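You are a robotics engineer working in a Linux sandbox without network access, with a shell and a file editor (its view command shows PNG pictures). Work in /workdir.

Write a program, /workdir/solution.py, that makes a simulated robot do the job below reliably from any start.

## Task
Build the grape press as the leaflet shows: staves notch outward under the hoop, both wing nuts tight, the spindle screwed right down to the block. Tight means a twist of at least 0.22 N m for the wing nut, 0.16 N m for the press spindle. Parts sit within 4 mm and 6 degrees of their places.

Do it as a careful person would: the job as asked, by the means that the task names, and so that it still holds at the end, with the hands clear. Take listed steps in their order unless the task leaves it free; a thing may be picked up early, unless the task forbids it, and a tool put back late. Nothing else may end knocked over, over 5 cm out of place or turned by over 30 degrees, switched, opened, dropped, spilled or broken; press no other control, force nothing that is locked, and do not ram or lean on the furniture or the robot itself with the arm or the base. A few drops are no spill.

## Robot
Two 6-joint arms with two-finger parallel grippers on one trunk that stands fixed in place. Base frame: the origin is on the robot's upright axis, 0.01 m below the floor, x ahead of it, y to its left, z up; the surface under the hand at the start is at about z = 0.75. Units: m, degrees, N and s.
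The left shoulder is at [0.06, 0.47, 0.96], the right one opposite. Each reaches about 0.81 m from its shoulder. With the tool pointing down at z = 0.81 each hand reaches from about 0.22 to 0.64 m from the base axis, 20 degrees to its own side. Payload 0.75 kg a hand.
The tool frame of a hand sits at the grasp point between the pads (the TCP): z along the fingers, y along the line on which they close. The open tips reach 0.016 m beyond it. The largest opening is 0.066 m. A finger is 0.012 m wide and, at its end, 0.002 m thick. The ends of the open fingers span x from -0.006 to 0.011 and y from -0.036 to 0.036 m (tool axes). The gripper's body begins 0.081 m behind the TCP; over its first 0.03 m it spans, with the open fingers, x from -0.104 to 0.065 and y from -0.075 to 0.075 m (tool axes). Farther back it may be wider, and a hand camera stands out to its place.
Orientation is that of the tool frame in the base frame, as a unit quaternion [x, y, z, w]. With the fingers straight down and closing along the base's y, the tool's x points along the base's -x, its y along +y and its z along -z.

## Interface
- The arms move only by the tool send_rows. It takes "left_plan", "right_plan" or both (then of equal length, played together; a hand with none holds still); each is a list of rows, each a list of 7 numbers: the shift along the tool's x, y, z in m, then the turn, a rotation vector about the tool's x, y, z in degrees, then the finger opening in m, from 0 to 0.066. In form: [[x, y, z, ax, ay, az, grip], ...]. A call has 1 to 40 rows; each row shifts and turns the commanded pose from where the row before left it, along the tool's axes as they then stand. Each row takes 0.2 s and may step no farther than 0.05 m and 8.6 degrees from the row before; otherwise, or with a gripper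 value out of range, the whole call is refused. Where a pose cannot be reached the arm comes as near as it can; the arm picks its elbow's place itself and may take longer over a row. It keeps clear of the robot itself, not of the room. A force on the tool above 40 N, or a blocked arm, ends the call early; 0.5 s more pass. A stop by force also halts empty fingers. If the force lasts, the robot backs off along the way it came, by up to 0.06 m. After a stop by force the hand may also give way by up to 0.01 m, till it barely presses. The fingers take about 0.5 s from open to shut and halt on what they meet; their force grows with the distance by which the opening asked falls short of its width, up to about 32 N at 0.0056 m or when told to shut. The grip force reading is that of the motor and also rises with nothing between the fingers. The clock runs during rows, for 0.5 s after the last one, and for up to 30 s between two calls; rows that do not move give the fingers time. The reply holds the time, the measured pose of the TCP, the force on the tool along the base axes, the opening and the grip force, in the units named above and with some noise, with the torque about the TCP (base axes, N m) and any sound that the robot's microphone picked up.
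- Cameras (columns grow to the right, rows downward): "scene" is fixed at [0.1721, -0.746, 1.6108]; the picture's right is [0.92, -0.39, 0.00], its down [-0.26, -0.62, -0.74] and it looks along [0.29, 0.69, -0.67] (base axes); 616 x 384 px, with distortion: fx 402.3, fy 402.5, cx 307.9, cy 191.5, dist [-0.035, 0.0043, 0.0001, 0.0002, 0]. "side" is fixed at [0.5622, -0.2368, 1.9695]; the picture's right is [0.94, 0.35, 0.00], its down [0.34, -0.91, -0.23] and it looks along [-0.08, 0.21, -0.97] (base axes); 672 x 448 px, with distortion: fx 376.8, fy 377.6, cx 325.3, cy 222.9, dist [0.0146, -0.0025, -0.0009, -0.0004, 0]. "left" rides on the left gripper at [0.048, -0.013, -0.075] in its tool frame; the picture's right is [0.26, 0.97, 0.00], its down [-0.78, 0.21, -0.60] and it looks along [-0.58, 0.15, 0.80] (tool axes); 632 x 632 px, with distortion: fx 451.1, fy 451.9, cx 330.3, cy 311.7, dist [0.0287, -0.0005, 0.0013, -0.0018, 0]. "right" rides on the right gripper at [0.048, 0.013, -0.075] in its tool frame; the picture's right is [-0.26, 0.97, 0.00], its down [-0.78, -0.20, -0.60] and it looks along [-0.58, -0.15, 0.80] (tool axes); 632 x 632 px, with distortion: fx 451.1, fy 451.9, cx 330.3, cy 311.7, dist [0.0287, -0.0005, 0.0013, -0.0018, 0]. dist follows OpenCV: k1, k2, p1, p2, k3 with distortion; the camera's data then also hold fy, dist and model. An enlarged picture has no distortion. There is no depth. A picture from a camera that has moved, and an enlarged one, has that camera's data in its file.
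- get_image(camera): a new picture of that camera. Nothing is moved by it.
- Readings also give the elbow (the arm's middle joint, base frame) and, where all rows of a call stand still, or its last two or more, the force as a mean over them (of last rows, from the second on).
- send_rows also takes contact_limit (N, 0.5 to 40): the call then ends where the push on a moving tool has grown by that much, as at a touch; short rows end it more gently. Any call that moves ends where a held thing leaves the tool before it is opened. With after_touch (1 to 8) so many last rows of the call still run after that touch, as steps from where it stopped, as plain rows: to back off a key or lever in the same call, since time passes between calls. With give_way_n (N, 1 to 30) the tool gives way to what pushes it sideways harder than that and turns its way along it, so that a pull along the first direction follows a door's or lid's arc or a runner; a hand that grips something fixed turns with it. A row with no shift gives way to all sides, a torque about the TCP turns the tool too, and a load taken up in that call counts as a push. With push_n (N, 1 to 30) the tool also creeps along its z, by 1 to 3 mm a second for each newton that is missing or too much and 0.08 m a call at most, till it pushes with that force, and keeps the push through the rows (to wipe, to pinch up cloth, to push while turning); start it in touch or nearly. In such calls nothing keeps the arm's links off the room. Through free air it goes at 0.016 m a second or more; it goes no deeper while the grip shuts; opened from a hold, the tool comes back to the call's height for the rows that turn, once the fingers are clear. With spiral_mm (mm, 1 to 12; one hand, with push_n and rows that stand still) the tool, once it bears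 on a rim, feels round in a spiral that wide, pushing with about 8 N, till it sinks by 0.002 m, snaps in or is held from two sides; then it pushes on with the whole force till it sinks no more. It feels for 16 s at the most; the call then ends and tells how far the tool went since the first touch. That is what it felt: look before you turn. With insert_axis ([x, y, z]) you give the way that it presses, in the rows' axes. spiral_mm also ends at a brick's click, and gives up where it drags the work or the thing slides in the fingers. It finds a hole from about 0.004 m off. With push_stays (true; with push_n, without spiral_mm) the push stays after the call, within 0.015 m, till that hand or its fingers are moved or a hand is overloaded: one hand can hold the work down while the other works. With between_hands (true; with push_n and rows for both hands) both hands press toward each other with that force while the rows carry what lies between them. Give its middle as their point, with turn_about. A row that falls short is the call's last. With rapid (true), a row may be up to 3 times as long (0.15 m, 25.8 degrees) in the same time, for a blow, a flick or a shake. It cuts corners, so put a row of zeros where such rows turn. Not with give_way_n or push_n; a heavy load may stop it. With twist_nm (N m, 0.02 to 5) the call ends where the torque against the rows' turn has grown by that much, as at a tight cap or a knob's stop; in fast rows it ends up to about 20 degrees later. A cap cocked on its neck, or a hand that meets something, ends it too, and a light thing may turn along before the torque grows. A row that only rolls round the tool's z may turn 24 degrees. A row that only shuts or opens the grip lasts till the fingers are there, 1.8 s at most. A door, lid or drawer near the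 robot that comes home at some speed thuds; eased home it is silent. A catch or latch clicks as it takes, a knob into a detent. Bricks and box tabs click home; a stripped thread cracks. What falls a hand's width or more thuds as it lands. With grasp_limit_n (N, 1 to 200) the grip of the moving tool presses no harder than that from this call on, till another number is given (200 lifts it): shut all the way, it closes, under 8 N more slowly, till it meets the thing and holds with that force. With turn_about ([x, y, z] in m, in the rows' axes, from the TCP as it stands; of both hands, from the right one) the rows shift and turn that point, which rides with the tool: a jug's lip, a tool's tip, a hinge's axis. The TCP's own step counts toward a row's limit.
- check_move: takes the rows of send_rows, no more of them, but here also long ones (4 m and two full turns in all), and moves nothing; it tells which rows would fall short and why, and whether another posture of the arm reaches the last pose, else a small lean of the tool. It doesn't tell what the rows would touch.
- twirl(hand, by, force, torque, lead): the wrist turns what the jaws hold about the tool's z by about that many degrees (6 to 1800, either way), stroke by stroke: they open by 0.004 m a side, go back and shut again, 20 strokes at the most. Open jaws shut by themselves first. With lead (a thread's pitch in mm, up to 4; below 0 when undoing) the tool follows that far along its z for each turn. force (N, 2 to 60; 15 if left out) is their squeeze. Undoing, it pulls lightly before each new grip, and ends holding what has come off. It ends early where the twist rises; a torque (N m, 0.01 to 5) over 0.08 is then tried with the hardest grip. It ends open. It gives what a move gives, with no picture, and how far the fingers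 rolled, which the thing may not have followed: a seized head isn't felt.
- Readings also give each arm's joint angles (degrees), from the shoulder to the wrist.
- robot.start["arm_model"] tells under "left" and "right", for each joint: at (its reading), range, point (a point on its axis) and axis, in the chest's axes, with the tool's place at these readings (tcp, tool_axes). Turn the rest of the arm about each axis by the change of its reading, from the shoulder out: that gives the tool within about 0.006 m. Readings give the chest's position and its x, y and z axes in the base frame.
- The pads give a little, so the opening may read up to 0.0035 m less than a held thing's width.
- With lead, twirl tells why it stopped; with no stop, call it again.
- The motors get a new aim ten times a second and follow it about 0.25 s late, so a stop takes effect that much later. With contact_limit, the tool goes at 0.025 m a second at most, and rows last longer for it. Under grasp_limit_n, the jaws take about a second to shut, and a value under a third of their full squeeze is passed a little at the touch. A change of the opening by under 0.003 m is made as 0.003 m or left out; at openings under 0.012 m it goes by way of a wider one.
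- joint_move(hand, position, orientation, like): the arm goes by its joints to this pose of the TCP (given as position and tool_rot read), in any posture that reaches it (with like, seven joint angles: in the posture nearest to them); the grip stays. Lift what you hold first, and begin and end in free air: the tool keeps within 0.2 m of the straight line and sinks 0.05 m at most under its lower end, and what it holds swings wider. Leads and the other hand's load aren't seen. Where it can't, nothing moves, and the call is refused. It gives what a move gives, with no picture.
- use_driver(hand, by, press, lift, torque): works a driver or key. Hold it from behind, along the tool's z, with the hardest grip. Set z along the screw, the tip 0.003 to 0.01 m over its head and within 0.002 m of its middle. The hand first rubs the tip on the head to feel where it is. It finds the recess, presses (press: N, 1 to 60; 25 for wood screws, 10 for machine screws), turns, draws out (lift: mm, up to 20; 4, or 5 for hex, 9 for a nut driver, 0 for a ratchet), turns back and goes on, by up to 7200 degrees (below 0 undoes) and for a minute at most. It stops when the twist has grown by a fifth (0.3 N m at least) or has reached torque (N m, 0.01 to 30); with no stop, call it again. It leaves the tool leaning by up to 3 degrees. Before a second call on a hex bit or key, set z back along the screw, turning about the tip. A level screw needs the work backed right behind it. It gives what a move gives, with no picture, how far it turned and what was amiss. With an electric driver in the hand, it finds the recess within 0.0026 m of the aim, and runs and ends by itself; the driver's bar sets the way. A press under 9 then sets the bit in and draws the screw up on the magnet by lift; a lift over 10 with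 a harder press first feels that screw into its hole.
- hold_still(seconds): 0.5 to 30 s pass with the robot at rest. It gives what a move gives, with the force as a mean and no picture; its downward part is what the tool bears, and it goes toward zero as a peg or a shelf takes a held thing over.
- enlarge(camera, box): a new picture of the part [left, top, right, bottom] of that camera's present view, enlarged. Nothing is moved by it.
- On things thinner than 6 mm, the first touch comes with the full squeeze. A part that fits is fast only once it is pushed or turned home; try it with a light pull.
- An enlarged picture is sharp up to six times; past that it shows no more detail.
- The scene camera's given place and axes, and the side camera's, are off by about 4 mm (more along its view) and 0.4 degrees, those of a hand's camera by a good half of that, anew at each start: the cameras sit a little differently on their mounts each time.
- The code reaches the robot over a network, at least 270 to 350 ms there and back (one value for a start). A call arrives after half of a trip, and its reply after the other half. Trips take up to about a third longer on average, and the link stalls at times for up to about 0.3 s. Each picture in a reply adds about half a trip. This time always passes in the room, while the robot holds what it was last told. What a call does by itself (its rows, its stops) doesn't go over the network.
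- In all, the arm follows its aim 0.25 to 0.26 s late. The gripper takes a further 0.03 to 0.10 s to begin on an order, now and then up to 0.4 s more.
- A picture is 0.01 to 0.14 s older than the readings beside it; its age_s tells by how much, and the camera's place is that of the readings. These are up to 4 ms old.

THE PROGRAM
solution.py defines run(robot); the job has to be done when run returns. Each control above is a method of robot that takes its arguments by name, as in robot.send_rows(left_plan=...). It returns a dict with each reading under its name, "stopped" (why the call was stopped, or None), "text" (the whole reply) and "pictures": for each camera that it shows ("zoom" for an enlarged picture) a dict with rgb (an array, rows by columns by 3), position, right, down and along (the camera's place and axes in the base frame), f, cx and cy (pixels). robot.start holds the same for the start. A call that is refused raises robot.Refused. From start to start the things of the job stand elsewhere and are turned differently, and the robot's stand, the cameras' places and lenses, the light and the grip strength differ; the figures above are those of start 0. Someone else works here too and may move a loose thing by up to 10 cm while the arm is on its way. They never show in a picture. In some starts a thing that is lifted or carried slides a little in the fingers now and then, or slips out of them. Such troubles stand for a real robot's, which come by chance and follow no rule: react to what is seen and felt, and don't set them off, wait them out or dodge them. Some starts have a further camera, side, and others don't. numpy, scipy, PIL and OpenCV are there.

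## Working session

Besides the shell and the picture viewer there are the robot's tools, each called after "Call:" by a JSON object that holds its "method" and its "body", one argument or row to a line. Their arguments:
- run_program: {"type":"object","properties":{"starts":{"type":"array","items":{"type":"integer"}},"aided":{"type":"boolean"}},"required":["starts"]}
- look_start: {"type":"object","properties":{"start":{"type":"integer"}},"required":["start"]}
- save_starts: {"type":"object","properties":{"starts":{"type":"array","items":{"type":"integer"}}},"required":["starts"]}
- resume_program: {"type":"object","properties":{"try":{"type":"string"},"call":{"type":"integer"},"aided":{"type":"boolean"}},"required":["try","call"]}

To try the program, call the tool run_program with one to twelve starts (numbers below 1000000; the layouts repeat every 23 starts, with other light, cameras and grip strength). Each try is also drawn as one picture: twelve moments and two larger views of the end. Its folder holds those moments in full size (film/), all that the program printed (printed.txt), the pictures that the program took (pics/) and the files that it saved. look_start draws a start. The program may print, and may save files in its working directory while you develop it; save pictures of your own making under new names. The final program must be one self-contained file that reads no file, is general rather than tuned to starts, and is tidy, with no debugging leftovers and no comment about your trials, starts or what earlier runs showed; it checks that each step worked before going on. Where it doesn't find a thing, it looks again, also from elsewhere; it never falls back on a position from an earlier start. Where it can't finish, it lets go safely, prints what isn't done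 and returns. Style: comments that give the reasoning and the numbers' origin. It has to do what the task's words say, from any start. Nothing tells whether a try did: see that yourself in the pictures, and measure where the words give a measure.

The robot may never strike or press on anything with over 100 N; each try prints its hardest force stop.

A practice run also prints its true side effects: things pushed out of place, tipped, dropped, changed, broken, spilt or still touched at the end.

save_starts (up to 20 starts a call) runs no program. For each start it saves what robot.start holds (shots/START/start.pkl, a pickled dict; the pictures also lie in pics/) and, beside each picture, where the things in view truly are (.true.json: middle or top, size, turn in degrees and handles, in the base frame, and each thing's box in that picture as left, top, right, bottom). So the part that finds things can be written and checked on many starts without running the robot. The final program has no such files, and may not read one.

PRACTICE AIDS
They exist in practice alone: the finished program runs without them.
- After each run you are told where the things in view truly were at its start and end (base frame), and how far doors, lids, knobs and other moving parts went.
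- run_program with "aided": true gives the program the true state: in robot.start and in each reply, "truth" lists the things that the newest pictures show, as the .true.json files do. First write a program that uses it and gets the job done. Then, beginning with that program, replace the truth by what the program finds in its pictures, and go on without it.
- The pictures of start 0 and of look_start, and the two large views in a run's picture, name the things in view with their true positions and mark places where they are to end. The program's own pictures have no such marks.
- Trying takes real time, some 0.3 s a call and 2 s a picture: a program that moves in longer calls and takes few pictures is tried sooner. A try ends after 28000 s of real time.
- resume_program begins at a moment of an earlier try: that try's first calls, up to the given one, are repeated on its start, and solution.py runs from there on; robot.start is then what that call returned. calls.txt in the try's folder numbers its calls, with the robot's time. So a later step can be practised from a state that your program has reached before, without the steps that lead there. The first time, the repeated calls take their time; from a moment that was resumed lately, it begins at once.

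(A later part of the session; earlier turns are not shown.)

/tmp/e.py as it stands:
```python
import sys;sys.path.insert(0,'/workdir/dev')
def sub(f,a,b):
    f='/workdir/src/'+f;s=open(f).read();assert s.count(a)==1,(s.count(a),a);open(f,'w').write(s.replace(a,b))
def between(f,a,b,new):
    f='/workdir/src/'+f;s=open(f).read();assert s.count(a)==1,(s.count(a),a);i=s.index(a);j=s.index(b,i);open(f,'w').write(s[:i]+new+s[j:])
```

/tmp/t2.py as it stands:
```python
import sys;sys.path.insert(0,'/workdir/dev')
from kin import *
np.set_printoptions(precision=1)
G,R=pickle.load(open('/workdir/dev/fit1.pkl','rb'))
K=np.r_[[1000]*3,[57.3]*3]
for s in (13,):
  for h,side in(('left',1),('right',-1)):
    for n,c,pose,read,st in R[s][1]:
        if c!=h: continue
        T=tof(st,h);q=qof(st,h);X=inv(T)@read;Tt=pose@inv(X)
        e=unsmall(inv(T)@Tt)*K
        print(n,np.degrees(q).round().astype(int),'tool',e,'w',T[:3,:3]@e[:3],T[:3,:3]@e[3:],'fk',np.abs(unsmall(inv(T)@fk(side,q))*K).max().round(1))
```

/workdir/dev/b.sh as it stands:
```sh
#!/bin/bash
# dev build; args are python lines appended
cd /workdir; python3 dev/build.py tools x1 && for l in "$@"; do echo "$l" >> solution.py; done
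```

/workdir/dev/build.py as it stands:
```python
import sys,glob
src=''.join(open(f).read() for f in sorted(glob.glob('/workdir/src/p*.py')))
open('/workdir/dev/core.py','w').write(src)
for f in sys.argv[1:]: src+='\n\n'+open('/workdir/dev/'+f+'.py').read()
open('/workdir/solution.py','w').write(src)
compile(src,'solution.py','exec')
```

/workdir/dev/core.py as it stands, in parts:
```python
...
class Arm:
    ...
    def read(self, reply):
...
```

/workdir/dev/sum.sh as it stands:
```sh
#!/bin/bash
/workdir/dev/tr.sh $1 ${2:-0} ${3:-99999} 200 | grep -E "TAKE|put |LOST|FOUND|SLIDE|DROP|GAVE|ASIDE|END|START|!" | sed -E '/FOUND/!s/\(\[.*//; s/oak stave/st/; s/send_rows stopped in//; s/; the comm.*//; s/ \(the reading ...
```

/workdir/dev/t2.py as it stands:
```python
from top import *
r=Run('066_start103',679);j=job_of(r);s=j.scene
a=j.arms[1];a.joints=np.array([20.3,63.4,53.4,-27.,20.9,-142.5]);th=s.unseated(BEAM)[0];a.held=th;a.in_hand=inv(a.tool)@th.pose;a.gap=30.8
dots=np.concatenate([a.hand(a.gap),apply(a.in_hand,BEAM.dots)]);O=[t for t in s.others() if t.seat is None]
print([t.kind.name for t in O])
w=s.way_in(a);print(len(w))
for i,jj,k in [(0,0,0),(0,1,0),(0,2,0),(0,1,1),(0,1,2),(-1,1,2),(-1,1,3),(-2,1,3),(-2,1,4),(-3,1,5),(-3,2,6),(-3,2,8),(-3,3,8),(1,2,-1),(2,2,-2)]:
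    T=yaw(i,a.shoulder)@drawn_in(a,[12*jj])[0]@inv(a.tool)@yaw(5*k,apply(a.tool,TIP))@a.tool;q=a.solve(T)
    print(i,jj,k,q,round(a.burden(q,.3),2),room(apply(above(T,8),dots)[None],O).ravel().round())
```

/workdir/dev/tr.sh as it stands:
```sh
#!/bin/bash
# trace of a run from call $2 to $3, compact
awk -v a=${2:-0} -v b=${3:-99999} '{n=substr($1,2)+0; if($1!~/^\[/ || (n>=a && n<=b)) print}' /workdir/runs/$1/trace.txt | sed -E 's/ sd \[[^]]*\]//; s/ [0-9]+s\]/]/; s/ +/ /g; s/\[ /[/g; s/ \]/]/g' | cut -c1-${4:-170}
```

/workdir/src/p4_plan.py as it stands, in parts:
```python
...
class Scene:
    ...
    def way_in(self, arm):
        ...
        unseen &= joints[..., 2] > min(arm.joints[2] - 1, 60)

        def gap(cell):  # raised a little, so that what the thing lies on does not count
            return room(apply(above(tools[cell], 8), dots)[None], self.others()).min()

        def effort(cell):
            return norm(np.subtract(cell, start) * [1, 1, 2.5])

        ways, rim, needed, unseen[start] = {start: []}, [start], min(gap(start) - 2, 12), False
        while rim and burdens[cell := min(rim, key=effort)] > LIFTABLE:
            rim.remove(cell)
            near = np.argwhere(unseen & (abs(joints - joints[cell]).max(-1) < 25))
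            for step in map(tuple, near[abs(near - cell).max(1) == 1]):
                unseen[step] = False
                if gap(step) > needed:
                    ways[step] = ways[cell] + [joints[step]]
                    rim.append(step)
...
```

```bash
cd /workdir; python3 - <<'E'
exec(open('/tmp/e.py').read())
sub('p4_plan.py','min(gap(start) - 2, 12)','min(gap(start) - 2, 5)')
E
python3 dev/build.py; sed -i 's/^for i,jj,k in .*/print(np.array(w),a.burden(w[-1],.3))\nfor i,jj,k in []:/' dev/t2.py; timeout 100 dev/py t2.py;  timeout 560 dev/py plantest.py B 1 11 57 900001 80 333; timeout 560 dev/py plantest.py B 2 11 57 900001 80 333; cat src/p2_vision.py
```

```text
['press base', 'leaflet', 'stave rack', 'spindle holder', 'wing nut', 'wing nut', 'press spindle', 'platform']
2
[[  21.36   60.58   59.35  -31.53   18.23 -137.65]
 [  21.02   57.58   65.74  -23.84   12.62 -149.08]] 3.884276653356606
11 [565. -28.] 1s beR32[w7 [-10.  -8.  18.  50.  20. -80.]]
57 [565. -28.] 3s beR32[e41][w19 [-15. -18.  37. -34. -17.  46.]]
900001 [565. -28.] 1s beR32[b3.9][w2 [-0. -5. 11.  6. -6. -6.]]
11 [565. -28.] 1s beR32[w9 [ -9.  -8.  18.  48.  25. -84.]]
57 [565. -28.] 1s beR32[w7 [-10.  -8.  17.  49.  20. -80.]]
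900001 [565. -28.] 1s beR32[w6 [ -6. -10.  21.  51.   1. -64.]]


# ---------------------------------------------------------------------------------------------
# Seeing. A "body" is a pair (mesh, pose).
# ---------------------------------------------------------------------------------------------

SQUARE = 130  # over a square of table this wide, a thing shows much the same outline
SLACKS = (2, 3, 4, 6, 9, 14, 20)  # pixels by which an outline may miss an edge in a coarse search


def hidden(points, bodies):
    """Which points lie behind a body; both are given in the camera's frame."""
    out = np.zeros(len(points), bool)
    rays = points / norm(points, axis=1, keepdims=True)
    for mesh, pose in bodies:
        middle = apply(pose, mesh.middle)
        near = np.flatnonzero(~out & (middle @ middle - (rays @ middle) ** 2 < mesh.radius ** 2))
        if len(near):
            quads, normals = mesh.quads @ pose[:3, :3].T + place_of(pose), mesh.normals @ pose[:3, :3].T
            plane = (normals * quads[:, 0]).sum(1)
            quads, normals, plane = (np.float32(a[plane < 0]) for a in (quads, normals, plane))
            some = np.float32(points[near])
            behind = some @ normals.T < plane - 0.2
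            for side in np.cross(quads, np.roll(quads, -1, 1)).transpose(1, 2, 0):
                behind &= some @ side <= 0
            out[near] = behind.any(1)
    return out


class View:
    """A picture without distortion, and the pose of its camera."""

    def __init__(self, picture):
        self.rgb, self.f = np.ascontiguousarray(picture['rgb'], np.uint8), picture['f']
        self.centre = np.array([picture['cx'], picture['cy']])
        self.size = np.array(self.rgb.shape[1::-1])
        self.free = np.full(self.rgb.shape[:2], 255, np.uint8)  # 0 where the robot is in the way
        if picture.get('dist') is not None:
            lens, ideal = (np.array([[self.f, 0, self.centre[0]], [0, fy, self.centre[1]], [0, 0, 1]])
                           for fy in (picture.get('fy', self.f), self.f))
            self.rgb, self.free = (cv2.undistort(image, lens, np.array(picture['dist'], float), None, ideal)
                                   for image in (self.rgb, self.free))
        self.free = cv2.erode(self.free // 255, np.ones((11, 11)), borderValue=0)
        self.pose = shift(1000 * np.array(picture['position']))
        axes = np.c_[picture['right'], picture['down'], picture['along']]
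        self.pose[:3, :3] = Rotation.from_matrix(axes).as_matrix()
        # The logarithm makes edges independent of the light; the 60 keeps dark grain out.
        self.image = np.log(cv2.GaussianBlur(np.float32(self.rgb), (0, 0), 0.8) + 60)
        self.blockers = [(STAND.mesh, np.eye(4))]  # bodies of the robot
        self.open = self.telling = self.free  # where a search heeds the tint, and where the edges
        self.tint, self.edges, self.maps = None, None, {}

    def pixels(self, seen):
        """Pixels of points in the camera's frame."""
        return seen[..., :2] / np.maximum(seen[..., 2:], 1) * self.f + self.centre

    def project(self, points):
        return self.pixels(apply(inv(self.pose), points))

    def shows(self, pixels):
        column, row = np.clip(pixels, 0, self.size - 1).astype(int).T
        return self.free[row, column] > 0

    def blot(self, points, margin):
        """Ignore the part of the picture that some points span."""
        hull = cv2.convexHull(np.int32(np.clip(self.project(points), -20000, 20000)))
        cv2.fillConvexPoly(self.free, hull, 0)
        cv2.polylines(self.free, [hull], True, 0, 2 * margin)

    def outline(self, bodies, others=(), spacing=6, whole=False):
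        """Points on the bodies' visible edges, so many pixels apart, and the edges' normals in the picture.

        whole: also those behind the robot or beyond the picture's border.
        """
        to_camera = inv(self.pose)
        seen = [(mesh, to_camera @ pose) for mesh, pose in [*bodies, *others, *([] if whole else self.blockers)]]
        ends = []
        for mesh, pose in seen[:len(bodies)]:
            eye = place_of(inv(pose)) - mesh.edges[:, :1]
            first, second = ((eye * mesh.edges[:, 2:]).sum(2) > 0).T
            ends.append(mesh.edges[(first != second) | (mesh.sharp & first), :2] @ pose[:3, :3].T + place_of(pose))
        ends = np.concatenate(ends)
        ends = ends[ends[..., 2].max(1) > 25]
        for near, far in (ends[:, 0], ends[:, 1]), (ends[:, 1], ends[:, 0]):  # cut 20 mm before the lens
            cut = near[:, 2] < 20
            near[cut] += (far - near)[cut] * (20 - near[cut, 2:]) / (far - near)[cut, 2:]
        along = self.pixels(ends[:, 1]) - self.pixels(ends[:, 0])
        length = norm(along, axis=1) + 1e-9
        marks = np.arange(spacing / 2, length.sum() - 1e-6, spacing)
        edge = np.searchsorted(np.cumsum(length), marks)
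        back = (np.cumsum(length)[edge] - marks) / length[edge]
        share = np.c_[back, 1 - back] / ends[edge, :, 2]  # even steps in the picture, not in space
        points = (ends[edge] * share[..., None]).sum(1) / share.sum(1, keepdims=True)
        normals = (along / length[:, None])[edge, ::-1] * [1, -1]
        keep = np.flatnonzero(self.shows(self.pixels(points)) | whole)
        keep = keep[~hidden(points[keep], seen)]
        return apply(self.pose, points[keep]), normals[keep]

    def slopes(self, points, normals, frame):
        """Pixels that outline points go along their normals for each mm or degree of a twist in a frame."""
        seen = apply(inv(self.pose), points)
        slope = np.c_[normals, -(normals * seen[:, :2]).sum(1) / seen[:, 2]] * self.f / seen[:, 2:]
        slope = slope @ self.pose[:3, :3].T @ frame[:3, :3]
        return np.c_[slope, np.radians(np.cross(apply(inv(frame), points), slope))]

    def match(self, points, normals, reach):
        """How far along its normal each outline point has an edge, and how clear that is (0 to 1)."""
        steps = np.arange(-reach - 2, reach + 3)
        line = self.project(points)[:, None] + normals[:, None] * steps[:, None]
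        beside = normals[:, None, ::-1] * [2, -2]
        profile = sum(cv2.remap(self.image, np.float32(line + k * beside), None, cv2.INTER_LINEAR,
                                borderMode=cv2.BORDER_REPLICATE) for k in (-1, 0, 1)) / 3
        change = norm(profile[:, 2:] - profile[:, :-2], axis=2)
        before, here, after, steps = change[:, :-2], change[:, 1:-1], change[:, 2:], steps[2:-2]
        peak = (here > before) & (here >= after) & self.shows(line[:, 2:-2]).T
        best = (peak * here / (here + 0.08) * np.exp(-0.5 * (steps / (0.6 * reach)) ** 2)).argmax(1)
        before, here, after, peak = (a[np.arange(len(best)), best] for a in (before, here, after, peak))
        between = np.clip(0.5 * (before - after) / np.minimum(before - 2 * here + after, -1e-9), -0.5, 0.5)
        return steps[best] + between, peak * here ** 2 / (here ** 2 + 0.06 ** 2)

    def rule_out_edges(self, bodies):
        """For a search by edges alone: leave out those of these bodies, in the three nearest directions."""
        points, normals = self.outline(bodies, (), 3)
        rest = np.ones((8, *self.free.shape), np.uint8)
        rest.put(self.spots(points, np.eye(4)[None]) + self.layers(normals, np.c_[-1:2]), 0)
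        self.open, self.tint, self.maps = self.free, 100 * self.free, {}
        self.telling = self.free * [cv2.erode(layer, np.ones((7, 7))) for layer in rest]

    def rule_out_faces(self, bodies, tint, table):
        """For a search: leave out what these bodies and the robot cover, and map a tint against some table points."""
        self.open, self.maps = self.free.copy(), {}
        for mesh, pose in [*bodies, *self.blockers]:
            for quad in apply(inv(self.pose) @ pose, mesh.quads):
                if quad[:, 2].min() > 20:
                    cv2.fillConvexPoly(self.open, np.int32(self.pixels(quad)), 0)
        self.open = self.telling = cv2.erode(self.open, np.ones((9, 9)))
        colours = np.log(cv2.GaussianBlur(np.float32(self.rgb), (0, 0), 1.5) + 10).reshape(-1, 3)
        bare = self.spots(table, np.eye(4)[None])[0]
        bare = bare[self.open.take(bare) > 0]
        colours -= np.median(colours[bare] if len(bare) else colours, 0)
        self.tint = np.uint8(100 * np.clip(2 * colours @ np.float32(tint) - 0.5, 0, 1)) * self.open.ravel()

    def tinted(self, points, moves):
        """For each move of some points, the share that is in the open, and the share that has the tint."""
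        spots = self.spots(points, moves)
        return self.open.take(spots).mean(1), self.tint.take(spots).mean(1) / 100

    def edge_maps(self, slack):
        """For eight directions: how clear an edge lies within so many pixels (0 to 100; 25 if unseen)."""
        if self.edges is None:
            dx, dy = (cv2.Sobel(self.image, cv2.CV_32F, *order, scale=0.25) for order in ((1, 0), (0, 1)))
            xx, xy, yy = (cv2.GaussianBlur(a @ np.ones(3, np.float32), (0, 0), 1)
                          for a in (dx * dx, dx * dy, dy * dy))
            even, odd = np.array([xx - yy, 2 * xy]) / (xx + yy + 0.05 ** 2)
            self.edges = [np.uint8(100 * np.maximum(even * np.cos(a) + odd * np.sin(a), 0) ** 2)
                          for a in np.arange(8, dtype=np.float32) * np.pi / 4]
        if slack not in self.maps:
            disc = cv2.getStructuringElement(cv2.MORPH_ELLIPSE, (2 * slack + 1,) * 2)
            self.maps[slack] = np.where(self.telling, [cv2.dilate(m, disc) for m in self.edges * self.telling], 25)
        return self.maps[slack]

    def spots(self, points, moves):
        """For each move (row) and point (column), the number of its pixel."""
        seen = np.float32((inv(self.pose) @ moves)[:, :3]).transpose(1, 0, 2) @ np.float32(
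            np.c_[points, np.ones(len(points))].T)
        scale = np.float32(self.f) / np.maximum(seen[2], 1)
        column, row = (np.int32(np.clip(seen[k] * scale + np.float32(self.centre[k] + 0.5), 0, int(self.size[k]) - 1))
                       for k in (0, 1))
        return row * int(self.size[0]) + column

    def layers(self, normals, turned=0):
        """Where in the edge maps the layer for each normal begins."""
        return np.int32((np.round(heading(normals) / 22.5) + turned) % 8 * self.size.prod())

    def score(self, points, normals, moves, slack):
        """For each move of an outline (row), the edge maps under its points."""
        return self.edge_maps(slack).take(self.spots(points, moves) + self.layers(normals))


# move: takes the bodies to where they are seen. sureness: the inverse covariance of that move,
# as a twist in the frame. support: the share of the outline on edges. weakest: that share for the
# direction in which it is least. count: the outline's points in view.
Fit = namedtuple('Fit', 'move sureness support weakest count', defaults=(np.zeros((6, 6)), 0, 0, 0))


def merit(fit):
    """Chance alone gives a support of about 0.15."""
    return (fit.support - 0.15) * np.sqrt(fit.count)


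def refine(views, bodies, frame, doubt, others=(), move=np.eye(4), reaches=(6, 4, 3, 2, 2)):
    """Lay the bodies' outline on the nearest edges. doubt: how far they may be off, as a twist in the frame."""
    prior = np.diag(1 / np.square(doubt, dtype=float))
    for reach in reaches:
        found = []
        for view in views:
            points, normals = view.outline([(mesh, move @ pose) for mesh, pose in bodies], others, 5)
            if len(points):
                found.append((view.slopes(points, normals, frame), *view.match(points, normals, reach)))
        if not found:
            return Fit(move)
        slopes, offsets, clear = map(np.concatenate, zip(*found))
        so_far, step = untwist(inv(frame) @ move @ frame), np.zeros(6)
        for _ in range(6):
            miss = offsets - slopes @ step
            weighted = slopes.T * clear / (1 + (4 * miss / reach) ** 2)
            step = np.linalg.solve(weighted @ slopes + prior, weighted @ offsets - prior @ so_far)
        move = frame @ twist(step) @ inv(frame) @ move
    borne, shifts = clear * (abs(miss) < 1), slopes[:, :3]
    by_direction = np.linalg.eigvals(np.linalg.pinv(shifts.T @ shifts) @ (shifts.T * borne) @ shifts).real
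    return Fit(move, weighted @ slopes, borne.mean(), by_direction.min(), len(miss))


def locate(views, bodies, frame, span, doubt, others=(), tries=3):
    """Search a grid of twists, span to either side, for the bodies, and refine the best few."""
    sparse = [view.outline(bodies, others, 5) for view in views]
    every = sum(len(points) for points, _ in sparse) // 200 + 1
    sparse = [(view, points[::every], normals[::every])
              for view, (points, normals) in zip(views, sparse) if len(points)]
    if not sparse:
        return Fit(np.eye(4))
    pace = np.sqrt(np.mean(np.concatenate([view.slopes(*outline, frame) for view, *outline in sparse]) ** 2, 0))
    for slack in SLACKS:
        halves = np.int32(np.multiply(span, pace) / (1.5 * slack) + 0.5)
        if np.prod(2 * halves + 1.0) < 20000:
            break
    cells = np.indices(2 * halves + 1).reshape(6, -1).T - halves
    moves = frame @ twist(cells / (halves + 0.5) * span) @ inv(frame)
    score = sum(view.score(*outline, moves, slack).sum(1) for view, *outline in sparse)
    fits = []
    while len(fits) < tries and (score.any() or not fits):
        best = score.argmax()
        score[abs(cells - cells[best]).max(1) <= 1] = 0
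        fits.append(refine(views, bodies, frame, doubt, others, moves[best], (2 * slack + 2, slack + 3, 4, 3)))
    best = max(fits, key=merit)
    return refine(views, bodies, frame, doubt, others, best.move, (3, 2, 2))


def likeliest(views, kind, guesses, span, doubt, others=(), tries=3):
    """Locate a thing round each of some poses. Gives the pose and the fit of the best."""
    fits = [locate(views, [(kind.mesh, guess)], guess, span, doubt, others, tries) for guess in guesses]
    best = np.argmax([merit(fit) for fit in fits])
    return fits[best].move @ guesses[best], fits[best]


class Relief:
    """The heights of the table and of the bodies on it, on a grid of 4 mm."""

    def __init__(self, table, bodies):
        self.tops = np.full((300, 400), table, np.float32)
        for mesh, pose in bodies:
            dots = apply(pose, mesh.dots(3))
            np.maximum.at(self.tops.ravel(), self.cells(dots) % self.tops.size, dots[:, 2])
        self.near = cv2.dilate(self.tops, np.ones((5, 5)))

    @staticmethod
    def cells(points):
        return np.int32(points[..., 0] / 4) * 400 + np.int32(points[..., 1] / 4 + 200)

    def drop(self, kind, pose, moves):
        """Raise level moves of a thing till it lies on top. Also tells where it is then borne on all sides."""
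        # Its core, a cell within its faces, gets into every nook that the thing itself does.
        dots = np.float32(apply(pose, kind.dots - 4 * (kind.dots - kind.mesh.middle) / kind.mesh.half))
        cells = self.cells(dots + np.float32(place_of(moves))[:, None])
        rises = (self.tops.take(cells, mode='wrap') - dots[:, 2]).max(1)
        touching = self.near.take(cells, mode='wrap') - dots[:, 2] > rises[:, None] - 7
        sides = (dots - dots.mean(0)) @ apply(yaw(np.arange(0, 360, 30)), X).T > -2
        return shift(np.outer(rises + 4, Z)) @ moves, (np.float32(touching) @ sides).all(1)


def hunches(views, kind, rests, centres, relief):
    """Poses in which a thing may lie on the squares of table round some centres, the likeliest first.

    relief: what it may lie on; None for the bare table.
    """
    found = []
    for centre, rest in itertools.product(centres, rests):
        size = norm(apply(rest, kind.mesh.corners)[:, :2], axis=1).max()
        n = int(SQUARE / (3.5 + size / 25))
        steps = shift(np.c_[(np.indices((n, n)).reshape(2, -1).T + 0.5 - n / 2) * SQUARE / n, np.zeros(n * n)])
        probes = centre + place_of(steps[::7]) + apply(rest, kind.mesh.middle)
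        scales = {view: view.f / norm(centre - place_of(view.pose)) for view in views}  # pixels to the mm
        seeing = [view for view in views if scales[view] > 0.5 and view.shows(view.project(probes)).any()]
        period = kind.period if lean(rest) < 1 else 360
        for angle in np.linspace(0, period, int(np.radians(period) * size * n / SQUARE / 1.6) + 1, endpoint=False):
            pose = shift(centre) @ yaw(angle) @ rest
            moves, borne = relief.drop(kind, pose, steps) if relief else (steps, np.ones(n * n, bool))
            if not borne.any():
                continue
            sights, tinted = shares = np.zeros((2, n * n))
            for view in seeing:
                shares[:, borne] += view.tinted(apply(pose, kind.few_dots), moves[borne])
            likeness = tinted / (sights + 0.5)
            likely = np.flatnonzero(likeness > 0.25)
            if len(likely):
                score = np.zeros(n * n)
                for view in seeing:
                    points, normals = view.outline([(kind.mesh, pose)], (), scales[view] * kind.mesh.radius / 8, whole=True)
                    slack = min(SLACKS, key=lambda slack: abs(slack - 0.7 * scales[view] * SQUARE / n))
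                    # Wood grain can pass for a thing's sides or for its ends; for both, it gives up to about 25.
                    parts = (normals @ np.linalg.eigh(normals.T @ normals)[1]) ** 2
                    sides, ends = (view.score(points, normals, moves[likely], slack) @ (parts / parts.sum(0))).T
                    score[likely] += np.maximum(np.sqrt(sides * ends) - 25, 0)
                score *= likeness ** 2 / np.sqrt(sights + 1)
                peaks = (score == cv2.dilate(score.reshape(n, n), np.ones((7, 7))).ravel()) & (score > 0.5)
                found += [(score[k], moves[k] @ pose) for k in np.flatnonzero(peaks)]
    taken = np.zeros((0, 4))
    for _, pose in sorted(found, key=lambda pair: -pair[0]):
        new = np.r_[apply(pose, kind.mesh.middle), heading(pose[:3, 0] + pose[:3, 2])]
        if not ((norm((taken - new)[:, :3], axis=1) < 15) & (abs(wrap(taken[:, 3] - new[3], 180)) < 35)).any():
            taken = np.vstack([taken, new])
            yield pose


def clearest(views, kind, pose, others):
    """The few views that show most of a thing."""
    worth = {}
    for view in views:
        to_camera = inv(view.pose)
        dots = apply(to_camera @ pose, kind.few_dots)
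        shown = dots[view.shows(view.pixels(dots))]
        clear = ~hidden(shown, [(mesh, to_camera @ place) for mesh, place in [*others, *view.blockers]])
        worth[view] = (clear.sum() / len(dots)) ** 2 * view.f / norm(dots[0])
    return [view for view in sorted(views, key=worth.get)[-6:] if worth[view] > 0.2]


def recognise(views, kind, pose, span, others, loose=1):
    """Fit a thing that rests near a pose, trying each way round that looks alike. Gives its pose and the fit.

    loose: how much less sure than on the bare table its height and lean are.
    """
    frame = shift(apply(pose, kind.mesh.middle))
    doubt = [span / 2, span / 2, 0.7 * loose, 0.3 * loose, 0.3 * loose, span]
    spin = min(np.degrees(span / kind.mesh.radius) + 4, 25)
    # The way it is thought to lie has a small start. It stands on its head only where something props it.
    odds = np.where(lean(pose @ kind.twins) < 135, 1, 0.85 * (loose > 1))
    odds[0] = 1.05
    fits = [(odd, twin, locate(views, [(kind.mesh, twin)], frame, [span, span, *[0.3 * (loose - 1)] * 3, spin], doubt, others))
            for odd, twin in zip(odds, pose @ kind.twins) if odd]
    _, twin, fit = max(fits, key=lambda found: found[0] * merit(found[2]))
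    return fit.move @ twin, fitTraceback (most recent call last):
  File "/workdir/dev/plantest.py", line 52, in <module>
    j=Dry(n,int(sys.argv[2]));t=time.time();sc=j.scene;P=sc.base.pose;w=sys.argv[1];j.fall='oak stave pressing block'*('F' in w)
  File "/workdir/dev/plantest.py", line 7, in __init__
    s.rng=rng=np.random.default_rng([n,seed]);L=pickle.load(open('layouts.pkl','rb'))[n%23];M=pickle.load(open('stands.pkl','rb'))[n];st=pickle.load(open('/workdir/shots/0/start.pkl','rb'))
                                                                                              ~~~~~~~~~~~~~~~~~~~~~~~~~~~~~~~~~~~~^^^
KeyError: 80
Traceback (most recent call last):
  File "/workdir/dev/plantest.py", line 52, in <module>
    j=Dry(n,int(sys.argv[2]));t=time.time();sc=j.scene;P=sc.base.pose;w=sys.argv[1];j.fall='oak stave pressing block'*('F' in w)
  File "/workdir/dev/plantest.py", line 7, in __init__
    s.rng=rng=np.random.default_rng([n,seed]);L=pickle.load(open('layouts.pkl','rb'))[n%23];M=pickle.load(open('stands.pkl','rb'))[n];st=pickle.load(open('/workdir/shots/0/start.pkl','rb'))
                                                                                              ~~~~~~~~~~~~~~~~~~~~~~~~~~~~~~~~~~~~^^^
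KeyError: 80
```

```bash
cd /workdir; dev/b.sh "HASTY=False" "SKIP=True" "NOSIDE=.3"
```

```text
(no output)
```

Call:
{"method": "run_program", "body": {
  "starts": [90,91,92,93,94,95,97],
  "aided": true
}}

```text
start 90: the program ran to its end; ended at 2739 s after 1240 calls; force stops 0; side effects: none; picture: runs/067_start90/film.png
truly, at the start (base frame, m): oak stave middle [0.418, 0.351, 0.794], turned 177.0 degrees; oak stave middle [0.457, 0.229, 0.794], turned -179.0 degrees; oak stave middle [0.459, 0.164, 0.794], turned -179.0 degrees; oak stave middle [0.332, -0.011, 0.794], turned -1.0 degrees; oak stave middle [0.605, 0.369, 0.794], turned 87.0 degrees; oak stave middle [0.547, 0.231, 0.794], turned -179.0 degrees; oak stave middle [0.549, 0.166, 0.794], turned -179.0 degrees; oak stave middle [0.55, 0.101, 0.794], turned -179.0 degrees; iron hoop middle [0.717, 0.205, 0.753], turned 3.0 degrees; pressing plate middle [0.648, -0.216, 0.767], turned 78.0 degrees; pressing block middle [0.628, -0.387, 0.789], turned -3.0 degrees; press beam middle [0.649, -0.558, 0.757], turned 75.0 degrees; wing nut middle [0.281, -0.413, 0.758], turned -10.0 degrees; wing nut middle [0.344, -0.482, 0.758], turned 89.0 degrees; press spindle middle [0.529, -0.435, 0.764], turned 60.0 degrees
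truly, at the end (base frame, m): oak stave middle [0.472, -0.152, 0.83], turned -134.0 degrees; oak stave middle [0.564, -0.111, 0.83], turned 2.0 degrees; oak stave middle [0.509, -0.057, 0.83], turned 92.0 degrees; oak stave middle [0.547, -0.072, 0.83], turned 47.0 degrees; oak stave middle [0.455, -0.113, 0.83], turned -179.0 degrees; oak stave middle [0.549, -0.15, 0.83], turned -45.0 degrees; oak stave middle [0.51, -0.167, 0.83], turned -89.0 degrees; oak stave middle [0.471, -0.075, 0.83], turned 136.0 degrees; iron hoop middle [0.511, -0.113, 0.871], turned -89.0 degrees; pressing plate middle [0.51, -0.11, 0.821], turned 44.0 degrees; pressing block middle [0.51, -0.11, 0.855], turned -5.0 degrees; press beam middle [0.51, -0.111, 0.922], turned 91.0 degrees; wing nut middle [0.507, -0.007, 0.939], turned -106.0 degrees; wing nut middle [0.511, -0.217, 0.939], turned 57.0 degrees; press spindle middle [0.51, -0.111, 0.939], turned -38.0 degrees
lost iron hoop 609
lost press spindle 863
The press is built.

start 91: the program ran to its end; ended at 2608 s after 1181 calls; force stops 0; side effects: none; picture: runs/067_start91/film.png
truly, at the start (base frame, m): oak stave middle [0.477, 0.451, 0.793], turned 153.0 degrees; oak stave middle [0.365, 0.335, 0.793], turned 99.0 degrees; oak stave middle [0.369, 0.22, 0.793], turned -88.0 degrees; oak stave middle [0.438, 0.211, 0.793], turned -5.0 degrees; oak stave middle [0.753, 0.404, 0.793], turned -91.0 degrees; oak stave middle [0.583, 0.342, 0.793], turned 175.0 degrees; oak stave middle [0.578, 0.277, 0.793], turned 175.0 degrees; oak stave middle [0.378, 0.141, 0.793], turned -76.0 degrees; iron hoop middle [0.689, 0.29, 0.753], turned -5.0 degrees; pressing plate middle [0.308, -0.079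, 0.766], turned -36.0 degrees; pressing block middle [0.55, -0.153, 0.788], turned 78.0 degrees; press beam middle [0.631, -0.379, 0.757], turned 108.0 degrees; wing nut middle [0.339, -0.248, 0.757], turned 89.0 degrees; wing nut middle [0.428, -0.494, 0.757], turned 136.0 degrees; press spindle middle [0.451, -0.333, 0.763], turned -173.0 degrees
truly, at the end (base frame, m): oak stave middle [0.552, 0.04, 0.829], turned 41.0 degrees; oak stave middle [0.475, 0.046, 0.829], turned 130.0 degrees; oak stave middle [0.455, 0.009, 0.829], turned 175.0 degrees; oak stave middle [0.545, -0.038, 0.829], turned -51.0 degrees; oak stave middle [0.514, 0.06, 0.829], turned 86.0 degrees; oak stave middle [0.505, -0.05, 0.829], turned -95.0 degrees; oak stave middle [0.468, -0.031, 0.829], turned -139.0 degrees; oak stave middle [0.564, 0.0, 0.829], turned -5.0 degrees; iron hoop middle [0.51, 0.004, 0.87], turned 85.0 degrees; pressing plate middle [0.51, 0.007, 0.82], turned 66.0 degrees; pressing block middle [0.51, 0.007, 0.854], turned -2.0 degrees; press beam middle [0.51, 0.005, 0.922], turned 85.0 degrees; wing nut middle [0.501, -0.1, 0.938], turned 70.0 degrees; wing nut middle [0.518, 0.109, 0.938], turned -62.0 degrees; press spindle middle [0.51, 0.005, 0.938], turned -158.0 degrees
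lost wing nut 815
The press is built.

start 92: the program ran to its end; ended at 2950 s after 1334 calls; force stops 1, the hardest at 40 N; side effects: none; picture: runs/067_start92/film.png
truly, at the start (base frame, m): oak stave middle [0.668, 0.441, 0.781], turned -146.0 degrees; oak stave middle [0.524, 0.338, 0.781], turned 177.0 degrees; oak stave middle [0.521, 0.273, 0.781], turned 177.0 degrees; oak stave middle [0.434, 0.174, 0.781], turned 55.0 degrees; oak stave middle [0.793, 0.438, 0.781], turned 73.0 degrees; oak stave middle [0.614, 0.334, 0.781], turned 177.0 degrees; oak stave middle [0.611, 0.269, 0.781], turned 177.0 degrees; oak stave middle [0.715, 0.155, 0.781], turned 56.0 degrees; iron hoop middle [0.74, 0.3, 0.74], turned -82.0 degrees; pressing plate middle [0.372, -0.111, 0.754], turned -65.0 degrees; pressing block middle [0.576, -0.237, 0.776], turned -65.0 degrees; press beam middle [0.688, -0.384, 0.744], turned -85.0 degrees; wing nut middle [0.35, -0.294, 0.745], turned 141.0 degrees; wing nut middle [0.448, -0.355, 0.745], turned 139.0 degrees; press spindle middle [0.552, -0.341, 0.75], turned -140.0 degrees
truly, at the end (base frame, m): oak stave middle [0.515, 0.033, 0.817], turned 132.0 degrees; oak stave middle [0.554, 0.048, 0.817], turned 87.0 degrees; oak stave middle [0.592, 0.03, 0.817], turned 42.0 degrees; oak stave middle [0.588, -0.048, 0.817], turned -49.0 degrees; oak stave middle [0.496, -0.004, 0.817], turned 177.0 degrees; oak stave middle [0.549, -0.061, 0.817], turned -93.0 degrees; oak stave middle [0.606, -0.01, 0.817], turned -3.0 degrees; oak stave middle [0.51, -0.043, 0.817], turned -138.0 degrees; iron hoop middle [0.552, -0.007, 0.857], turned -93.0 degrees; pressing plate middle [0.552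, -0.004, 0.808], turned -10.0 degrees; pressing block middle [0.552, -0.004, 0.842], turned -132.0 degrees; press beam middle [0.552, -0.005, 0.909], turned -93.0 degrees; wing nut middle [0.557, 0.099, 0.926], turned 173.0 degrees; wing nut middle [0.546, -0.111, 0.926], turned -116.0 degrees; press spindle middle [0.552, -0.005, 0.926], turned -103.0 degrees
lost pressing plate 135
lost press beam 725
The press is built.

start 93: the program ran to its end; ended at 2809 s after 1297 calls; force stops 0; side effects: none; picture: runs/067_start93/film.png
truly, at the start (base frame, m): oak stave middle [0.326, 0.436, 0.797], turned -163.0 degrees; oak stave middle [0.276, 0.226, 0.797], turned -103.0 degrees; oak stave middle [0.365, 0.233, 0.797], turned 142.0 degrees; oak stave middle [0.452, 0.187, 0.797], turned -168.0 degrees; oak stave middle [0.461, 0.479, 0.797], turned -45.0 degrees; oak stave middle [0.571, 0.313, 0.797], turned -179.0 degrees; oak stave middle [0.572, 0.248, 0.797], turned -179.0 degrees; oak stave middle [0.573, 0.183, 0.797], turned -179.0 degrees; iron hoop middle [0.707, 0.293, 0.757], turned -30.0 degrees; pressing plate middle [0.462, -0.225, 0.77], turned 104.0 degrees; pressing block middle [0.626, -0.189, 0.792], turned -120.0 degrees; press beam middle [0.709, -0.311, 0.761], turned 92.0 degrees; wing nut middle [0.555, -0.256, 0.761], turned 44.0 degrees; wing nut middle [0.404, -0.383, 0.761], turned -72.0 degrees; press spindle middle [0.563, -0.331, 0.767], turned 27.0 degrees; copper coil middle [0.46, 1.019, 0.811], turned -89.0 degrees
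truly, at the end (base frame, m): oak stave middle [0.531, 0.025, 0.833], turned 91.0 degrees; oak stave middle [0.57, 0.01, 0.833], turned 46.0 degrees; oak stave middle [0.586, -0.029, 0.833], turned 1.0 degrees; oak stave middle [0.494, 0.008, 0.834], turned 136.0 degrees; oak stave middle [0.571, -0.068, 0.833], turned -45.0 degrees; oak stave middle [0.494, -0.069, 0.833], turned -135.0 degrees; oak stave middle [0.478, -0.031, 0.833], turned -179.0 degrees; oak stave middle [0.533, -0.085, 0.833], turned -89.0 degrees; iron hoop middle [0.534, -0.031, 0.874], turned -90.0 degrees; pressing plate middle [0.532, -0.027, 0.824], turned 166.0 degrees; pressing block middle [0.532, -0.026, 0.858], turned -127.0 degrees; press beam middle [0.531, -0.029, 0.926], turned 91.0 degrees; wing nut middle [0.53, 0.075, 0.942], turned -12.0 degrees; wing nut middle [0.533, -0.135, 0.942], turned 74.0 degrees; press spindle middle [0.531, -0.029, 0.942], turned -38.0 degrees
lost wing nut 727
lost press spindle 889
The press is built.

start 94: the program ran to its end; ended at 2839 s after 1339 calls; force stops 0; side effects: none; picture: runs/067_start94/film.png
truly, at the start (base frame, m): oak stave middle [0.515, 0.287, 0.779], turned -28.0 degrees; oak stave middle [0.347, 0.28, 0.779], turned -132.0 degrees; oak stave middle [0.386, 0.158, 0.779], turned -136.0 degrees; oak stave middle [0.378, 0.058, 0.779], turned 10.0 degrees; oak stave middle [0.508, 0.395, 0.779], turned 32.0 degrees; oak stave middle [0.627, 0.202, 0.779], turned 173.0 degrees; oak stave middle [0.619, 0.138, 0.779], turned 173.0 degrees; oak stave middle [0.612, 0.073, 0.779], turned 173.0 degrees; iron hoop middle [0.75, 0.184, 0.738], turned -9.0 degrees; pressing plate middle [0.534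, -0.617, 0.752], turned -76.0 degrees; pressing block middle [0.685, -0.336, 0.774], turned 119.0 degrees; press beam middle [0.766, -0.444, 0.742], turned -173.0 degrees; wing nut middle [0.446, -0.361, 0.743], turned -158.0 degrees; wing nut middle [0.405, -0.468, 0.743], turned -60.0 degrees; press spindle middle [0.522, -0.45, 0.748], turned -178.0 degrees
truly, at the end (base frame, m): oak stave middle [0.597, -0.139, 0.815], turned -6.0 degrees; oak stave middle [0.509, -0.089, 0.815], turned 129.0 degrees; oak stave middle [0.489, -0.126, 0.815], turned 173.0 degrees; oak stave middle [0.536, -0.187, 0.815], turned -97.0 degrees; oak stave middle [0.499, -0.166, 0.815], turned -143.0 degrees; oak stave middle [0.585, -0.098, 0.815], turned 39.0 degrees; oak stave middle [0.549, -0.077, 0.815], turned 83.0 degrees; oak stave middle [0.576, -0.176, 0.815], turned -53.0 degrees; iron hoop middle [0.544, -0.133, 0.856], turned 83.0 degrees; pressing plate middle [0.544, -0.132, 0.806], turned -118.0 degrees; pressing block middle [0.544, -0.131, 0.84], turned 133.0 degrees; press beam middle [0.543, -0.132, 0.907], turned -97.0 degrees; wing nut middle [0.554, -0.028, 0.924], turned -118.0 degrees; wing nut middle [0.53, -0.237, 0.924], turned 63.0 degrees; press spindle middle [0.543, -0.132, 0.924], turned -98.0 degrees
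The press is built.

start 95: the program ran to its end; ended at 2729 s after 1204 calls; force stops 0; side effects: none; picture: runs/067_start95/film.png
truly, at the start (base frame, m): oak stave middle [0.414, 0.134, 0.791], turned -146.0 degrees; oak stave middle [0.284, 0.032, 0.791], turned -106.0 degrees; oak stave middle [0.386, 0.054, 0.791], turned 96.0 degrees; oak stave middle [0.442, -0.084, 0.791], turned 176.0 degrees; oak stave middle [0.559, 0.186, 0.791], turned -111.0 degrees; oak stave middle [0.541, 0.039, 0.791], turned 176.0 degrees; oak stave middle [0.536, -0.025, 0.791], turned 176.0 degrees; oak stave middle [0.532, -0.09, 0.791], turned 176.0 degrees; iron hoop middle [0.702, 0.004, 0.751], turned -13.0 degrees; pressing plate middle [0.61, -0.389, 0.764], turned 66.0 degrees; pressing block middle [0.584, -0.504, 0.786], turned 92.0 degrees; press beam middle [0.675, -0.707, 0.755], turned -106.0 degrees; wing nut middle [0.345, -0.469, 0.755], turned -50.0 degrees; wing nut middle [0.268, -0.754, 0.755], turned -12.0 degrees; press spindle middle [0.538, -0.66, 0.761], turned 86.0 degrees; copper coil middle [0.492, 0.752, 0.805], turned -94.0 degrees
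truly, at the end (base frame, m): oak stave middle [0.419, -0.295, 0.827], turned 176.0 degrees; oak stave middle [0.513, -0.263, 0.827], turned 41.0 degrees; oak stave middle [0.436, -0.258, 0.827], turned 132.0 degrees; oak stave middle [0.508, -0.341, 0.827], turned -48.0 degrees; oak stave middle [0.468, -0.354, 0.827], turned -93.0 degrees; oak stave middle [0.475, -0.244, 0.827], turned 86.0 degrees; oak stave middle [0.431, -0.335, 0.827], turned -139.0 degrees; oak stave middle [0.527, -0.303, 0.827], turned -4.0 degrees; iron hoop middle [0.474, -0.299, 0.868], turned -94.0 degrees; pressing plate middle [0.472, -0.301, 0.818], turned 106.0 degrees; pressing block middle [0.472, -0.3, 0.852], turned 116.0 degrees; press beam middle [0.472, -0.299, 0.92], turned -94.0 degrees; wing nut middle [0.464, -0.404, 0.936], turned 105.0 degrees; wing nut middle [0.479, -0.194, 0.936], turned -115.0 degrees; press spindle middle [0.472, -0.299, 0.936], turned 166.0 degrees
no side camera
lost oak stave 303
lost iron hoop 524
lost iron hoop 567
lost iron hoop 683
The press is built.

start 97: the program ran to its end; ended at 2863 s after 1353 calls; force stops 1, the hardest at 40 N; side effects: none; picture: runs/067_start97/film.png
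truly, at the start (base frame, m): oak stave middle [0.367, 0.458, 0.782], turned -58.0 degrees; oak stave middle [0.38, 0.334, 0.782], turned -149.0 degrees; oak stave middle [0.415, 0.368, 0.782], turned -174.0 degrees; oak stave middle [0.443, 0.25, 0.782], turned -3.0 degrees; oak stave middle [0.55, 0.543, 0.782], turned -33.0 degrees; oak stave middle [0.498, 0.443, 0.782], turned -174.0 degrees; oak stave middle [0.505, 0.378, 0.782], turned -174.0 degrees; oak stave middle [0.512, 0.314, 0.782], turned -174.0 degrees; iron hoop middle [0.604, 0.369, 0.742], turned 4.0 degrees; pressing plate middle [0.367, -0.197, 0.755], turned -122.0 degrees; pressing block middle [0.471, -0.127, 0.777], turned 112.0 degrees; press beam middle [0.718, -0.266, 0.746], turned 102.0 degrees; wing nut middle [0.501, -0.259, 0.746], turned 79.0 degrees; wing nut middle [0.405, -0.368, 0.746], turned -159.0 degrees; press spindle middle [0.606, -0.197, 0.752], turned 149.0 degrees
truly, at the end (base frame, m): oak stave middle [0.534, 0.063, 0.818], turned -39.0 degrees; oak stave middle [0.437, 0.091, 0.818], turned -173.0 degrees; oak stave middle [0.546, 0.103, 0.818], turned 6.0 degrees; oak stave middle [0.526, 0.14, 0.818], turned 52.0 degrees; oak stave middle [0.497, 0.043, 0.818], turned -84.0 degrees; oak stave middle [0.486, 0.152, 0.818], turned 96.0 degrees; oak stave middle [0.45, 0.131, 0.819], turned 141.0 degrees; oak stave middle [0.457, 0.055, 0.818], turned -129.0 degrees; iron hoop middle [0.493, 0.097, 0.859], turned 96.0 degrees; pressing plate middle [0.493, 0.099, 0.809], turned -47.0 degrees; pressing block middle [0.493, 0.099, 0.843], turned 34.0 degrees; press beam middle [0.492, 0.097, 0.911], turned 96.0 degrees; wing nut middle [0.503, -0.007, 0.927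], turned 83.0 degrees; wing nut middle [0.479, 0.202, 0.927], turned 3.0 degrees; press spindle middle [0.492, 0.097, 0.928], turned -174.0 degrees
lost press beam 712
The press is built.
```

```bash
cd /workdir; ls runs | tail -8; for n in 90 91 92 93 94 95 97; do echo "== $n"; dev/sum.sh 067_start$n | grep -E " F( |$)|LOST|FOUND|ASIDE|put False|>[3-9][0-9]|>[0-9]{3}|NUT False" | cut -c1-125; done; diff <(cat src/p*.py) dev/core.py && echo same; cat /tmp/e.py | head -2
```

```text
066_start88
067_start90
067_start91
067_start92
067_start93
067_start94
067_start95
067_start97
== 90
[609] LOST iron hoop [2. -0.7 120.1 1.4 -98.6] []
[621] FOUND iron hoop [1.5 -0.9 117. 0.3 179.5] ([0.51, -0.11, 0.87], -89.0, 0, [0.86, 0.87])
[863] LOST press spindle [35.6 -286.6 6.4 75. -31.2] ['fetch', 'inspect']
[875] FOUND press spindle [31.1 -283.4 6.1 74.9 -49.2] ([0.51, -0.42, 0.76], 124.0, 74, [0.71, 0.80])
== 91
[815] LOST wing nut [-158.6 -13.2 0. 0. 4.8] ['fetch', 'inspect']
[827] FOUND wing nut [-147.5 60.1 -0. 0. 3.4] ([0.36, 0.07, 0.75], -1.0, 0, [0.74, 0.76])
== 92
[135] LOST pressing plate [-0.9 1.5 54.3 0.2 61.1] []
[147] FOUND pressing plate [-0.6 1.6 54.9 0.9 60.5] ([0.55, -0.00, 0.80], -8.0, 0, [0.78, 0.82])
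[671] pressing block right 45.6 swivel 0 [0. 0. 68.] tilt 37 cost 0.8 final True at [37.3 -228.8 0.2 0.3 7.7]  >30
[725] LOST press beam [157.3 -370. -0.7 0.2 8.] ['fetch', 'take', 'check_place']
[737] FOUND press beam [144.5 -446.8 -1.3 0.2 8.6] ([0.67, -0.46, 0.74], -84.0, 0, [0.73, 0.75])
[747] SLIDE 1 3.69 3.60 F >16
== 93
[727] LOST wing nut [-135.3 -353.9 42.7 0.5 107.4] ['fetch', 'take', 'lift', 'travel', 'follow', 'send']
[739] FOUND wing nut [-133.5 -351.3 -0.6 0. 107.6] ([0.40, -0.38, 0.76], -72.0, 0, [0.75, 0.77])
[889] LOST press spindle [65.1 -283.2 5.1 74.9 -63.3] ['fetch', 'inspect']
[901] FOUND press spindle [63.4 -278.3 5. 74.9 -81.2] ([0.55, -0.31, 0.76], 91.0, 74, [0.72, 0.81])
== 94
[429] st right 8.0 swivel 0 [-3. -6. 88.5] tilt 37 cost 1.0 final True at [-147.5 109.4 -1.5 0.1 5.]  >36
== 95
[303] LOST st [-87.6 429.1 50.4 0.8 -143.7] ['fetch', 'take', 'lift', 'travel', 'follow', 'send']
[314] FOUND st [-101.8 439.4 17.9 90. -153.2] ([0.38, 0.19, 0.76], -157.0, 90, [0.74, 0.77])
[524] LOST iron hoop [167.7 325.4 0.3 0.3 -99.2] ['fetch', 'make_way', 'shove']
[535] FOUND iron hoop [207.1 319.6 1.1 0.6 80.8] ([0.70, 0.00, 0.75], -13.0, 0, [0.74, 0.75])
[567] LOST iron hoop [166.5 315.2 0.3 0.3 80.8] ['fetch', 'make_way', 'shove']
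[580] FOUND iron hoop [141.1 320. 0.7 0.6 83.8] ([0.63, 0.00, 0.75], -10.0, 0, [0.74, 0.75])
[613] iron hoop right 7.8 swivel 0 [72. 0. 7.] tilt 15 cost 0.8 final True at [-169.5 195.9 1.1 0.2 48.8]  >56
[683] LOST iron hoop [-3.5 0.1 117.8 0.8 -0.5] []
[694] FOUND iron hoop [-3.5 -0. 117.5 0.7 -0.8] ([0.46, -0.29, 0.86], -95.0, 0, [0.86, 0.87])
== 97
[106] pressing plate right 24 swivel 0 [-0. 0. 28.] tilt 60 cost 3.3 final True at [-156.3 -278.7 0.1 0.1 -12.4]  >54
[180] st left 8.0 swivel 0 [-3. -6. 88.5] tilt 22 cost 0.5 final True at [-30.9 157.2 0.1 0.2 -9.5]  >36
[638] SLIDE 4 3.95 3.58 F
[692] put False 51
[692] ASIDE press beam
[712] LOST press beam [-168.5 -215.9 16.3 12. 27.8] ['fetch', 'take', 'check_place']
[724] FOUND press beam [-172.5 -221.9 -1.5 0.4 23.5] ([0.34, -0.14, 0.74], 120.0, 0, [0.73, 0.75])
same
import sys;sys.path.insert(0,'/workdir/dev')
def sub(f,a,b):
```

```bash
cd /workdir && python3 dev/build.py && wc solution.py && grep -n "open(\|pickle\|np.save\|imwrite\|truth\|DEV\|dev" solution.py | head -20; python3 -m pyflakes solution.py 2>&1 | head
```

```text
  2285  15995 126929 solution.py
python3.13: No module named pyflakes
```

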